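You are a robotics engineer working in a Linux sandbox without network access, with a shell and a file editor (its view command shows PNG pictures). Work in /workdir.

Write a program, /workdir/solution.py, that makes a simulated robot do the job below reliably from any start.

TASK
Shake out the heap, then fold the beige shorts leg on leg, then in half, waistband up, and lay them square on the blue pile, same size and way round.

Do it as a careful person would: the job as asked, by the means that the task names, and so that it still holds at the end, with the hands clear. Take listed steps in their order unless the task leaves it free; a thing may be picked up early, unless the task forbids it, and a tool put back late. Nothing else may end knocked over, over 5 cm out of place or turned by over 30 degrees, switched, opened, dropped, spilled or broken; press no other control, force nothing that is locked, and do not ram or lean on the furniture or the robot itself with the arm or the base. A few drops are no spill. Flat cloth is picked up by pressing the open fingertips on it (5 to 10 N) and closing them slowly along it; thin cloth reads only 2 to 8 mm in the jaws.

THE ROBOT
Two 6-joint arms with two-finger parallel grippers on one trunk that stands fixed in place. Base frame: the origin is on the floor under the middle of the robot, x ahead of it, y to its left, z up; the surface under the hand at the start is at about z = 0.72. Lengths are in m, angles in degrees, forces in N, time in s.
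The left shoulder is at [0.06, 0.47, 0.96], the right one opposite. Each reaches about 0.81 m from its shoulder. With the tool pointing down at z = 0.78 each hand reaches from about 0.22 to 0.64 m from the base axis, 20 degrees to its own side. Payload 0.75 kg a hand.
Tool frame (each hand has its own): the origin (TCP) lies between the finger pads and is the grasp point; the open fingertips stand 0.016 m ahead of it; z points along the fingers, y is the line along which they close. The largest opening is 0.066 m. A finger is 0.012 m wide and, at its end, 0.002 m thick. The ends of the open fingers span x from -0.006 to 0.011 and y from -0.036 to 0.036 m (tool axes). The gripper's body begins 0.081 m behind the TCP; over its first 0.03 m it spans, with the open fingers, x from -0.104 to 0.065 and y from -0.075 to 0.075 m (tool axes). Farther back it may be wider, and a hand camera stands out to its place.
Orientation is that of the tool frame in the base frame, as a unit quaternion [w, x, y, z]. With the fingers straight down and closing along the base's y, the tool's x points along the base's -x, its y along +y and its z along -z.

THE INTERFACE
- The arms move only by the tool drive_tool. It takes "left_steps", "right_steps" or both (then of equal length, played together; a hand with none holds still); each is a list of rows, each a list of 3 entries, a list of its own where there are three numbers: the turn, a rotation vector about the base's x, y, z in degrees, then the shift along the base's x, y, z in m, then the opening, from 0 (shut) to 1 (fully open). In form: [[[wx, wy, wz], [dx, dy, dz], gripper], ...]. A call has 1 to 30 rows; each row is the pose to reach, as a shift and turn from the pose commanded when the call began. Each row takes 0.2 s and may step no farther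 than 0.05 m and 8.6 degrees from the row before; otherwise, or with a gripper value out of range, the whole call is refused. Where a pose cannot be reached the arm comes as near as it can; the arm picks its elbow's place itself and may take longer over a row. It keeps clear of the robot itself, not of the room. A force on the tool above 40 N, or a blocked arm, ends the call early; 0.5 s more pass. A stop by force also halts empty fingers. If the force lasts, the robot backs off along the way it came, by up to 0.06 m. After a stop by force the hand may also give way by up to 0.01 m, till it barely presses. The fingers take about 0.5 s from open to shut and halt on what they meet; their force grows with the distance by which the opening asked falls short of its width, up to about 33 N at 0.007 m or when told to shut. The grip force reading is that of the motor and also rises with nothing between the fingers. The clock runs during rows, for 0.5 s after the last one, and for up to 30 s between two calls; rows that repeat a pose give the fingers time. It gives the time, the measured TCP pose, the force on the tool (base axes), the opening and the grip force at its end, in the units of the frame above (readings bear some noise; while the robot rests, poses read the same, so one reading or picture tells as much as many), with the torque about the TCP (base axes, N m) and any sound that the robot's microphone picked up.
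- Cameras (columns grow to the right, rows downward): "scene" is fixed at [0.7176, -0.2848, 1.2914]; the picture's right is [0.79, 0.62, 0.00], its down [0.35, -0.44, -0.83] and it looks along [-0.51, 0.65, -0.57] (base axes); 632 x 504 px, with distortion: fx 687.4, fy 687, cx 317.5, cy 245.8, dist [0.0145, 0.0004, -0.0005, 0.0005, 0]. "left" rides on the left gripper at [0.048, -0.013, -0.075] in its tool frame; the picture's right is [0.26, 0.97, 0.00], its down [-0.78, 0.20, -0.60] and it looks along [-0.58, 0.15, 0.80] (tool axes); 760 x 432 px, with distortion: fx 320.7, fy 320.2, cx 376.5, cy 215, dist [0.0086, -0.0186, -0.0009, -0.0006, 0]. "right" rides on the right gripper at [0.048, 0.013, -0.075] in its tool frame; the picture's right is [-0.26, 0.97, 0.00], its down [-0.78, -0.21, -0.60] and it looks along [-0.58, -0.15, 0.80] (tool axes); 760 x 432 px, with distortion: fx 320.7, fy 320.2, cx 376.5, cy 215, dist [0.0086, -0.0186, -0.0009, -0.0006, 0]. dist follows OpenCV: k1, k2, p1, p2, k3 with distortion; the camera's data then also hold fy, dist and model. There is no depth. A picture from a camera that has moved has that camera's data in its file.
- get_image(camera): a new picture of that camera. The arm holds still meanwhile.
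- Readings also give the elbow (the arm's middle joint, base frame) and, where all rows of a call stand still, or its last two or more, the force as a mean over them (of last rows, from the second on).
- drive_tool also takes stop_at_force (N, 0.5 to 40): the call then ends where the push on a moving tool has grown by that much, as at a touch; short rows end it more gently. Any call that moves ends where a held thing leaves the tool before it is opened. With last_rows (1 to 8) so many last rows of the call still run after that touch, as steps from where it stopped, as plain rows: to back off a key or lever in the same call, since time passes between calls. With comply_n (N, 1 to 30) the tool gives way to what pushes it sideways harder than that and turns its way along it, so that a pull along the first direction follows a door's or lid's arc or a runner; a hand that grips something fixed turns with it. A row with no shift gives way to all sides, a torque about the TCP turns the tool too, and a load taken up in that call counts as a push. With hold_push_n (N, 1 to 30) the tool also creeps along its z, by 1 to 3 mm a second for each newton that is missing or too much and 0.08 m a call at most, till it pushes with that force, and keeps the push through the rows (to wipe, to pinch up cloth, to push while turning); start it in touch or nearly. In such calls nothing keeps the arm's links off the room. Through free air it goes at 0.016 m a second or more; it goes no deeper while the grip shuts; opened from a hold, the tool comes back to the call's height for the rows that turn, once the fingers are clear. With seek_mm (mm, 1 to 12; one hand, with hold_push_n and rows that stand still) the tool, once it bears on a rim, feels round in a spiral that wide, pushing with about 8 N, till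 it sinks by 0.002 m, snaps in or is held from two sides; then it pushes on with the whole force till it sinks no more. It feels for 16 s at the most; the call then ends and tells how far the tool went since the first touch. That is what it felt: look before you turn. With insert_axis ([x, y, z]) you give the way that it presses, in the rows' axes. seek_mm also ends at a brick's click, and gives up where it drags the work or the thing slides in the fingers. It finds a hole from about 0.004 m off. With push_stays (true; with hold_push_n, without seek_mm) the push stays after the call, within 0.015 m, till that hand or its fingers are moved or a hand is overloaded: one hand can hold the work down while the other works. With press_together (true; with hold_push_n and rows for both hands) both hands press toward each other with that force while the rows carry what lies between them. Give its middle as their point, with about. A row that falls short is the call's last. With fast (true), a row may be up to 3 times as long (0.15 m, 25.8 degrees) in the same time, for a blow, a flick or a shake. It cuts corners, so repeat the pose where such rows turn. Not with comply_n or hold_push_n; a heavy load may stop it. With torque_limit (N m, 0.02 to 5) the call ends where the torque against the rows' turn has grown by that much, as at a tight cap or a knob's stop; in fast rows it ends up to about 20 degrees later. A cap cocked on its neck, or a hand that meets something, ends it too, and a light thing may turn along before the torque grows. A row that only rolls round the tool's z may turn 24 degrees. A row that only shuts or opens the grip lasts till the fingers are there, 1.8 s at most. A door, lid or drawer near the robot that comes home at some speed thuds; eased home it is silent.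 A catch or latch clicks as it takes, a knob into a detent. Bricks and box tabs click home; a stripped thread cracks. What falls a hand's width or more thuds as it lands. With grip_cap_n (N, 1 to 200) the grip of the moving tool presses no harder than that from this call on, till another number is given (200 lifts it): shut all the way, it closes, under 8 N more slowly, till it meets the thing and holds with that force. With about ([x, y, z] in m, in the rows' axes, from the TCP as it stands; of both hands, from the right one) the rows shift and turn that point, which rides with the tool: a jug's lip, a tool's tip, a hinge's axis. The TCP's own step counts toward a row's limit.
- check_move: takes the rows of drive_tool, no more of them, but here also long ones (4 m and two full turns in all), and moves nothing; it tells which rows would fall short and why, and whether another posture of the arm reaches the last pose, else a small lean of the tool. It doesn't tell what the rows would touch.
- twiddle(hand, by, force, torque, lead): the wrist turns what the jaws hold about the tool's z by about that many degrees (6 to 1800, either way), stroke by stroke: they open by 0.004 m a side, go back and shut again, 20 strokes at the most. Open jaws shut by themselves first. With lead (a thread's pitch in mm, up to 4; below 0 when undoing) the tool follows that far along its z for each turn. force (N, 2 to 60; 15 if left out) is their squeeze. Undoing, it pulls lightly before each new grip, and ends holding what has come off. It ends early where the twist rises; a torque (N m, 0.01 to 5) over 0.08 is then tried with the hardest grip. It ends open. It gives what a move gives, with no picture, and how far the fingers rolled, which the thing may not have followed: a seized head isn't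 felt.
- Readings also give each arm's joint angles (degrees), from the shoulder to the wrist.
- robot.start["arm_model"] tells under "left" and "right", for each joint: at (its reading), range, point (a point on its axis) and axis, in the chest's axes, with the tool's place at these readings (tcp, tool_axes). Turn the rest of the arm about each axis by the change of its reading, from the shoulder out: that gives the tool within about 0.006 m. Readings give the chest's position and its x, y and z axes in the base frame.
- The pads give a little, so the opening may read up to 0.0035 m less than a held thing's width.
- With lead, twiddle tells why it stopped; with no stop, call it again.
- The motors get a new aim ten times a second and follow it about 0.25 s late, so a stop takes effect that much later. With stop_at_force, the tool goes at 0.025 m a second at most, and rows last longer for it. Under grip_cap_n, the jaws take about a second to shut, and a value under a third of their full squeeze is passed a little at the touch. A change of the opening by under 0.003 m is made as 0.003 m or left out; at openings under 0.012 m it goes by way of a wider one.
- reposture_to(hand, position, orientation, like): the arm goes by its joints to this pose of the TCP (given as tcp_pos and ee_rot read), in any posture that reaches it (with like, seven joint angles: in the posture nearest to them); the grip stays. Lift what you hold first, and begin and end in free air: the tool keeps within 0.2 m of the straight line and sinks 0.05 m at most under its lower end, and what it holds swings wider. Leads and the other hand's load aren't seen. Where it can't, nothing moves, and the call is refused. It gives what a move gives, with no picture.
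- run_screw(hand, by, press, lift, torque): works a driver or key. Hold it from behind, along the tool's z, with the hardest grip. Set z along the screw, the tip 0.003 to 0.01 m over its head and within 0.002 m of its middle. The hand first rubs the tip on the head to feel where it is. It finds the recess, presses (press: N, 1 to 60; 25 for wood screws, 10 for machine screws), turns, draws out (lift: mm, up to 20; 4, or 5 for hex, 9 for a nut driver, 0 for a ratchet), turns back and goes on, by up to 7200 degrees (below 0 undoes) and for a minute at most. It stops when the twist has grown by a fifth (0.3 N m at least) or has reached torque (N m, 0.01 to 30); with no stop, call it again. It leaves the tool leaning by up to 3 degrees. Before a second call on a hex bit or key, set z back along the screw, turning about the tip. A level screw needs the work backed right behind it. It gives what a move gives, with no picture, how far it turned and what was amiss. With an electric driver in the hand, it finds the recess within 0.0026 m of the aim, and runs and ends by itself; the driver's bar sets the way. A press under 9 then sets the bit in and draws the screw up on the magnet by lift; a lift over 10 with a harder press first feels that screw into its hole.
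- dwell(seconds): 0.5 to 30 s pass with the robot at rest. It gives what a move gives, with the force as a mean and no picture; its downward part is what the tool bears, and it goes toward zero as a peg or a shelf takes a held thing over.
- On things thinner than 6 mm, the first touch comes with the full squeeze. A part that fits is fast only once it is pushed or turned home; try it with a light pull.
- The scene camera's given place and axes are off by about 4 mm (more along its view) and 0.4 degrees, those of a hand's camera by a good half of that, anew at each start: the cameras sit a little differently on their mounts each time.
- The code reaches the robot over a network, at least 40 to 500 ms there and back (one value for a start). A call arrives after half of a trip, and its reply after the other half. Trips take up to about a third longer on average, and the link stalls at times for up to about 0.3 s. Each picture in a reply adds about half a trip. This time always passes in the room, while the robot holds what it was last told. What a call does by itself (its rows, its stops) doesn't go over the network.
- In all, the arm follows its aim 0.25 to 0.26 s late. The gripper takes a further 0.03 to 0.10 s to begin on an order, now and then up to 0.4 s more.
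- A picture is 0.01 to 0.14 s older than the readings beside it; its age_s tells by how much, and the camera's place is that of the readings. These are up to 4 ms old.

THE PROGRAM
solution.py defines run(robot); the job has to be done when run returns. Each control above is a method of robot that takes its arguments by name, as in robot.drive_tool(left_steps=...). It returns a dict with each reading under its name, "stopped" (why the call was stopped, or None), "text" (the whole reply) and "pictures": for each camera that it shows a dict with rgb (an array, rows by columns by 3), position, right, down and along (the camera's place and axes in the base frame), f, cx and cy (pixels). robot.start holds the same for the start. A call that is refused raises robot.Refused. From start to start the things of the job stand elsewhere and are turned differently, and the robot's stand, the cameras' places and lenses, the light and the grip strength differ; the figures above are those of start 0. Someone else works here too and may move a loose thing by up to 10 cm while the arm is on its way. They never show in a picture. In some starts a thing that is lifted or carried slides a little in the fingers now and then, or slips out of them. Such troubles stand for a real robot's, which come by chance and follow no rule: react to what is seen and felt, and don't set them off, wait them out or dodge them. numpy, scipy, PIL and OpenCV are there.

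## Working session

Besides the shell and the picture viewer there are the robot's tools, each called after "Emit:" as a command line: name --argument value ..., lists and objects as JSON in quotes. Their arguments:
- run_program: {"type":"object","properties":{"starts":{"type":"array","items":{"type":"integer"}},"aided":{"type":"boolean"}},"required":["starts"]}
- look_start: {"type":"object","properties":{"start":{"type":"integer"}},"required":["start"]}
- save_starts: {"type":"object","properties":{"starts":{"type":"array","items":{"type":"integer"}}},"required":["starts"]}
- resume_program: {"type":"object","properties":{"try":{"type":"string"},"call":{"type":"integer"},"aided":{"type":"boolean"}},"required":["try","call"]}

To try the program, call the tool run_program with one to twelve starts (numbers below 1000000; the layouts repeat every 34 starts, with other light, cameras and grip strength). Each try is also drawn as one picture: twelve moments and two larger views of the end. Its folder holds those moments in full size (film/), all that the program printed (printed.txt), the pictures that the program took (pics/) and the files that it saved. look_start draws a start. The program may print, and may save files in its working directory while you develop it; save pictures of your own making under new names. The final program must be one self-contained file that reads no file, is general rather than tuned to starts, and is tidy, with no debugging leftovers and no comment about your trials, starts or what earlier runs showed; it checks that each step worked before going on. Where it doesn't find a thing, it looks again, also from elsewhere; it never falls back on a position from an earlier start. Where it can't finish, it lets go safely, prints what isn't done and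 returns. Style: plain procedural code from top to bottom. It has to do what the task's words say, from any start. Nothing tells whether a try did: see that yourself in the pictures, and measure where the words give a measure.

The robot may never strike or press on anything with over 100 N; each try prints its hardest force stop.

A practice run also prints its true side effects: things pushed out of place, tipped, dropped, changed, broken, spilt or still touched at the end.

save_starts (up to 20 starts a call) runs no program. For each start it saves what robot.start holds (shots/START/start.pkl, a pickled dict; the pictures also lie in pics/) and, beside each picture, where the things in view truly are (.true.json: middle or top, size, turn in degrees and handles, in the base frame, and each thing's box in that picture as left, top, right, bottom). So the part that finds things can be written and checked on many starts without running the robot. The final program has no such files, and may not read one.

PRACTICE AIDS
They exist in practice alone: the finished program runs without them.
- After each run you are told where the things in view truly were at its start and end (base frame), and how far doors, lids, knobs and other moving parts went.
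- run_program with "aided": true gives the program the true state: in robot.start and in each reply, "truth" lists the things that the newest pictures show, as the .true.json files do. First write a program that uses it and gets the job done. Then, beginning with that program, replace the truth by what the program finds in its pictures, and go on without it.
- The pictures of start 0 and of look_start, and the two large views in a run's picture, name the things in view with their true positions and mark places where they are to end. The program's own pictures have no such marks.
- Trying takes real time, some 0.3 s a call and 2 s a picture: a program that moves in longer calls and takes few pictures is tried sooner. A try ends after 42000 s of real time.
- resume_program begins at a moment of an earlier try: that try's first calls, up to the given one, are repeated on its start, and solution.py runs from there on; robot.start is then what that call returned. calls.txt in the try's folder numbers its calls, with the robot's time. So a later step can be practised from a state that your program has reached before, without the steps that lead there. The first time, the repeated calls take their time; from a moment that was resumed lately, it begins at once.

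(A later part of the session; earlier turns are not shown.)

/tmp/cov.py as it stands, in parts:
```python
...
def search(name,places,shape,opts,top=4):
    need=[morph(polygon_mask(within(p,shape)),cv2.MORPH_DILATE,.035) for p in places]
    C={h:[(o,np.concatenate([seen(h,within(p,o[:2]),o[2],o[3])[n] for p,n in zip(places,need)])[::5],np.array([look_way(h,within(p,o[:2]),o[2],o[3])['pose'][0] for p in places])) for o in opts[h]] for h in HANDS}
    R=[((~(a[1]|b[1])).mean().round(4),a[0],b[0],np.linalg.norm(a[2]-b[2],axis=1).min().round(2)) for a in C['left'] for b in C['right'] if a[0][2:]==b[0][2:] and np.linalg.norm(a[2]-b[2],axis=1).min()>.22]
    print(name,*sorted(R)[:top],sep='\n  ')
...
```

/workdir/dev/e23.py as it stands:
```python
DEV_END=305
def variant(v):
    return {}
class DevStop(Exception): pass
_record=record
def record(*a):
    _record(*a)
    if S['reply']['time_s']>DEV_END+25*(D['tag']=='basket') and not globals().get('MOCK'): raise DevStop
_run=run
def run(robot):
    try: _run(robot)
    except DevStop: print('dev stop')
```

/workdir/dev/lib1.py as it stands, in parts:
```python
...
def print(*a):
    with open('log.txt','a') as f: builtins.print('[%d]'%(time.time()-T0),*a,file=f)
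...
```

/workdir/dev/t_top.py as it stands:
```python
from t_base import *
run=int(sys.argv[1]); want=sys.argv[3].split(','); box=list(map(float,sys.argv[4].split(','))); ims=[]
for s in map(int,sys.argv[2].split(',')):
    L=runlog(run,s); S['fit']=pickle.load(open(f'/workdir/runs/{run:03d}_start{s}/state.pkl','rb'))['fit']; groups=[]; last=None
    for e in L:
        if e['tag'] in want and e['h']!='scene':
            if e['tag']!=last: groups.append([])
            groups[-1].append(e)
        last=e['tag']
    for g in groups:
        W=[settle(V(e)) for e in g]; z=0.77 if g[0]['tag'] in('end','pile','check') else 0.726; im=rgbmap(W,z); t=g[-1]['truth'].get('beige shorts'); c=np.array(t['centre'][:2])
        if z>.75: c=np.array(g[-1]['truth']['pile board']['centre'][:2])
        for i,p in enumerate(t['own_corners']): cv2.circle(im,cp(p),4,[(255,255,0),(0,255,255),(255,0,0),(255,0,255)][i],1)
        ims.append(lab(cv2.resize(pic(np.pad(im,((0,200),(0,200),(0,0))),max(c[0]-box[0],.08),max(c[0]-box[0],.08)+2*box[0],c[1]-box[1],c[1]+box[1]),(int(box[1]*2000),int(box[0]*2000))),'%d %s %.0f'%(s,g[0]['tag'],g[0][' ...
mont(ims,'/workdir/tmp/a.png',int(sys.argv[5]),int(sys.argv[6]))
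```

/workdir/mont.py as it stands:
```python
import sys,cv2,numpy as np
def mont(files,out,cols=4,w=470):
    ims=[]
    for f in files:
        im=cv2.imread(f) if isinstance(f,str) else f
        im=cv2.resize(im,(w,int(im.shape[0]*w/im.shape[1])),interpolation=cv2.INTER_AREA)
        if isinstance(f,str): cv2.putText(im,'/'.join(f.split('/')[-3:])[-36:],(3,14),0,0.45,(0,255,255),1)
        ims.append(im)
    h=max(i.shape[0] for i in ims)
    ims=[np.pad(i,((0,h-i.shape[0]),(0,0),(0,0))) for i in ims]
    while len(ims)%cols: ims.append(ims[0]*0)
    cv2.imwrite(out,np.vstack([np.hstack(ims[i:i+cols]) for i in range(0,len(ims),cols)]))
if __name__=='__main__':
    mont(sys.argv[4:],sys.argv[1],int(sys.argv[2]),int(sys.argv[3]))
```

View /workdir/tmp/a.png

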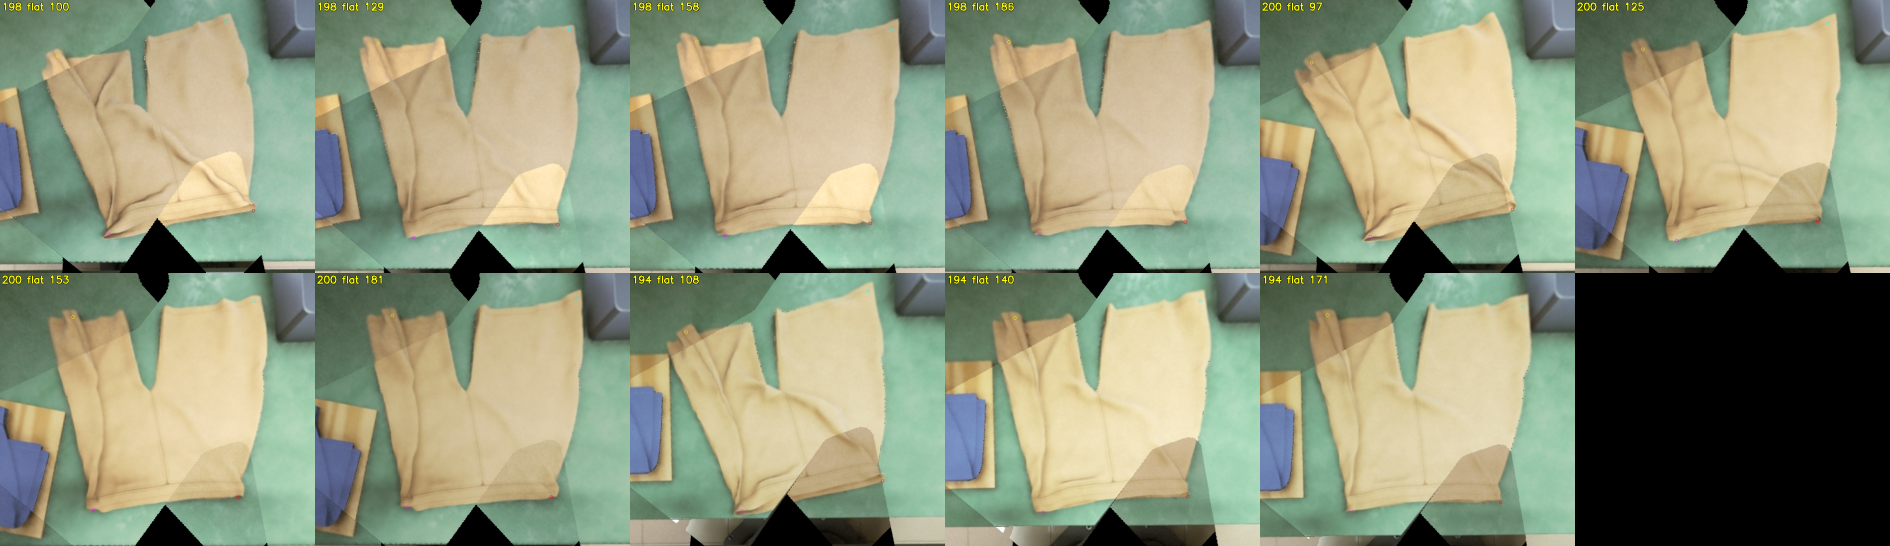

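```bash
cd /workdir/dev; python3 t_top.py 26 142 flat,doubled 0.33,0.38 3 315; cp ../tmp/a.png ../tmp/b.png; python3 t_top.py 25 108 flat,doubled 0.33,0.38 3 315; python3 - <<'EOF'
import cv2,numpy as np
a,b=cv2.imread('/workdir/tmp/a.png'),cv2.imread('/workdir/tmp/b.png'); h=min(len(a),len(b),280); cv2.imwrite('/workdir/tmp/a.png',np.hstack([b[:h],a[:h]]))
EOF
cd ..; for r in 026_start142 025_start108; do grep -E "\] (survey|hung|laid|place|span)|STOP" runs/$r/log.txt | head -8 | sed 's/^\[[0-9]*|/[/' | cut -c1-130; done
```

```text
[12.4] survey 0.134 [0.569, -0.14, 0.293, 0.234, -9.462] [0.402, 0.632, 0.273, 0.31, 14.715] [0.5, -0.1, -0.4, -2.2, -0.3, -1.4] [
[37.1]    corner * [0.311, 0.15] 98 round 2.2 runs [0.058, 0.048] span 0.0
[37.1]    corner   [0.355, 0.078] 78 round 5.1 runs [0.122, 0.046] span 0.0
[37.1]    corner   [0.515, 0.116] 126 round 6.2 runs [0.092, 0.062] span 0.0
[64.6]    corner   [0.533, 0.228] 134 round 6.6 runs [0.05, 0.06] span 0.212
[64.6]    corner   [0.381, 0.023] 113 round 6.4 runs [0.036, 0.156] span 0.272
[184.8] hung left [0.312, 0.198, 1.177] err [3, -5, -5] r [0.7, -2.2, -0.2] Fz -13.5 w 5.0 g 11.7
[184.8] hung right [0.378, -0.196, 1.178] err [0, 6, -4] r [-1.9, -0.2, 0.0] Fz -15.5 w 3.0 g 14.5
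[9.6] survey 0.152 [0.566, -0.149, 0.293, 0.248, -9.462] [0.404, 0.627, 0.272, 0.313, 14.982] [0.1, 0.1, -0.0, -2.4, -1.0, -1.4] [
[31.8]    corner * [0.303, 0.148] 94 round 2.6 runs [0.056, 0.046] span 0.0
[31.8]    corner   [0.355, 0.071] 89 round 4.1 runs [0.142, 0.042] span 0.0
[31.8]    corner   [0.445, 0.33] 134 round 6.6 runs [0.106, 0.078] span 0.0
[31.8]    corner   [0.508, 0.111] 130 round 7.1 runs [0.12, 0.06] span 0.0
[31.8]    corner * [0.323, 0.303] 127 round 7.1 runs [0.038, 0.066] span 0.0
[55.6]    corner   [0.539, 0.242] 125 round 6.4 runs [0.084, 0.048] span 0.219
[55.6]    corner   [0.244, 0.448] 95 round 3.0 runs [0.13, 0.05] span 0.536
```

View /workdir/tmp/a.png

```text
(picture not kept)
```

```bash
cd /workdir/dev; cat > t_wb2.py <<'EOF'
import re,glob,sys,numpy as np
for f in sorted(glob.glob('/workdir/runs/%s_start*/log.txt'%sys.argv[1])):
    t=open(f).read()
    if '] hung' not in t: continue
    j=t.index('] span'); i=t[:j].rindex('] centre'); s=t[i:j+30]; c=np.array(eval(re.search(r'centre (\[.*?\])',s)[1]))
    o=[]
    for m in re.finditer(r'\] (shut|lift|pull|hung) (\w+) (\[.*?\]).* w ([\d.]+)',s):
        o.append(m[1][0]+m[2][0].upper()+m[4]+('@%d'%(1000*(eval(m[3])[0]-c[0])) if m[1]+m[2]=='shutright' else ''))
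    m=re.search(r'misfit (.*)',t)
    print(f.split('/')[-2][1:].replace('_start',':'),*o,re.search('span (.*)',s)[1],m and m[1])
EOF
python3 t_wb2.py '02[567]'
```

```text
Traceback (most recent call last):
  File "/workdir/dev/t_wb2.py", line 5, in <module>
    j=t.index('] span'); i=t[:j].rindex('] centre'); s=t[i:j+30]; c=np.array(eval(re.search(r'centre (\[.*?\])',s)[1]))
                           ~~~~~~~~~~~~^^^^^^^^^^^^
ValueError: substring not found
```

```bash
cd /workdir/dev; sed -i "s/j=t.index('\] span')/j=t.index('] span',t.index('] hung'))/; s/re.search('span (.\*)',s)\[1\]/s[-23:].split('\\\\n')[0]/" t_wb2.py; python3 t_wb2.py '02[567]'
```

```text
25:104 sR8.0@25 lR6.7 pR6.7 sL4.0 lL4.5 hL4.3 hR5.3 0.42 0.404 None
25:108 sR8.4@29 lR6.6 pR6.6 sL7.0 lL4.0 hL4.0 hR3.1 0.426 0.41 None
25:115 sR7.0@26 lR7.0 pR7.0 sL3.9 lL4.7 hL4.3 hR5.1 0.418 0.405 None
25:119 sR7.3@24 lR6.6 pR6.6 sL8.0 lL7.7 hL7.1 hR5.3 0.414 0.392 None
25:123 sR8.7@23 lR3.0 pR3.0 sL5.4 lL5.7 hL6.0 hR3.0 0.408 0.395 None
25:131 sR8.6@28 lR5.5 pR5.3 sL4.4 lL4.8 hL4.8 hR5.3 0.414 0.396 None
25:34 sR8.5@25 lR6.7 pR6.7 sL3.7 lL4.1 hL4.1 hR3.0 0.432 0.418 None
25:35 sR7.2@21 lR7.2 pR7.2 sL8.1 lL4.8 hL4.5 hR5.1 0.432 0.416 None
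25:38 sR8.9@23 lR7.2 pR7.2 sL8.2 lL8.0 hL8.0 hR6.5 0.428 0.408 None
25:50 sR7.6@27 lR5.2 pR5.2 sL4.4 lL4.4 hL4.4 hR5.2 0.424 0.407 None
26:138 sR4.8@38 lR5.3 pR5.3 sL6.2 lL2.2 hL2.2 hR5.5 0.422 0.409 0.054
26:141 sR6.7@33 lR5.6 pR5.6 sL2.2 lL2.2 hL2.2 hR5.4 0.414 0.398 0.066
26:142 sR7.6@31 lR7.3 pR7.3 sL9.6 lL9.0 sL7.8 lL5.7 hL5.0 hR3.0 0.41 0.399 0.054
26:153 sR7.0@34 lR6.4 pR6.4 sL7.0 lL3.5 hL3.5 hR5.5 0.414 0.399 0.02
26:165 sR6.7@35 lR6.5 pR6.5 sL7.0 lL6.5 sL6.5 lL6.3 hL4.7 hR5.5 0.41 0.393 0.014
26:46 sR5.9@37 lR5.9 pR5.9 pR5.9 pR5.9 pR5.9 sL8.5 lL8.1 sL7.8 lL7.8 hL7.0 hR5.6 0.41 0.39 0.013
26:55 sR8.8@31 lR9.6 pR8.6 sL6.5 lL4.7 hL4.7 hR5.5 0.411 0.395 0.012
26:71 sR8.8@34 lR7.1 pR7.1 sL3.4 lL2.4 hL2.4 hR5.8 0.412 0.393 0.054
26:72 sR7.2@34 lR7.2 pR7.2 sL6.8 lL5.3 hL5.3 hR6.5 0.434 0.416 0.017
26:88 sR7.4@36 lR7.4 pR7.0 sL4.7 lL5.1 hL5.1 hR5.5 0.407 0.386 0.011
26:90 sR6.9@34 lR6.9 pR6.9 pR6.9 sL6.3 lL5.1 hL4.8 hR5.4 0.424 0.407 0.014
27:181 sR7.0@41 lR7.0 pR7.0 sL6.5 lL5.8 hL5.8 hR5.3 0.401 0.382 0.014
27:185 sR7.8@43 lR6.9 pR6.9 sL3.6 lL3.9 hL3.9 hR5.4 0.416 0.399 0.105
27:188 sR7.0@46 lR6.7 pR6.7 sL4.6 lL4.8 hL4.8 hR5.3 0.393 0.379 0.017
27:189 sR7.3@41 lR6.5 pR6.5 sL7.8 lL5.7 hL5.4 hR5.7 0.422 0.396 0.019
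27:193 sR4.9@40 lR5.4 pR5.4 sL4.2 lL3.9 hL3.9 hR5.3 0.413 0.394 0.014
27:194 sR4.9@41 lR5.5 pR5.5 sL4.9 lL3.9 hL3.9 hR5.3 0.414 0.387 0.012
27:195 sR7.4@40 lR7.0 pR7.0 sL8.6 lL4.7 hL4.7 hR5.5 0.403 0.395 0.011
27:198 sR5.3@42 lR5.6 pR5.6 sL3.6 lL4.0 hL4.0 hR5.3 0.412 0.393 0.015
27:200 sR5.0@43 lR5.4 pR5.4 sL3.6 lL4.0 hL4.0 hR5.4 0.42 0.402 0.011
27:202 sR7.8@43 lR6.6 pR6.6 sL7.2 lL6.9 hL6.3 hR5.1 0.388 0.373 0.011
```

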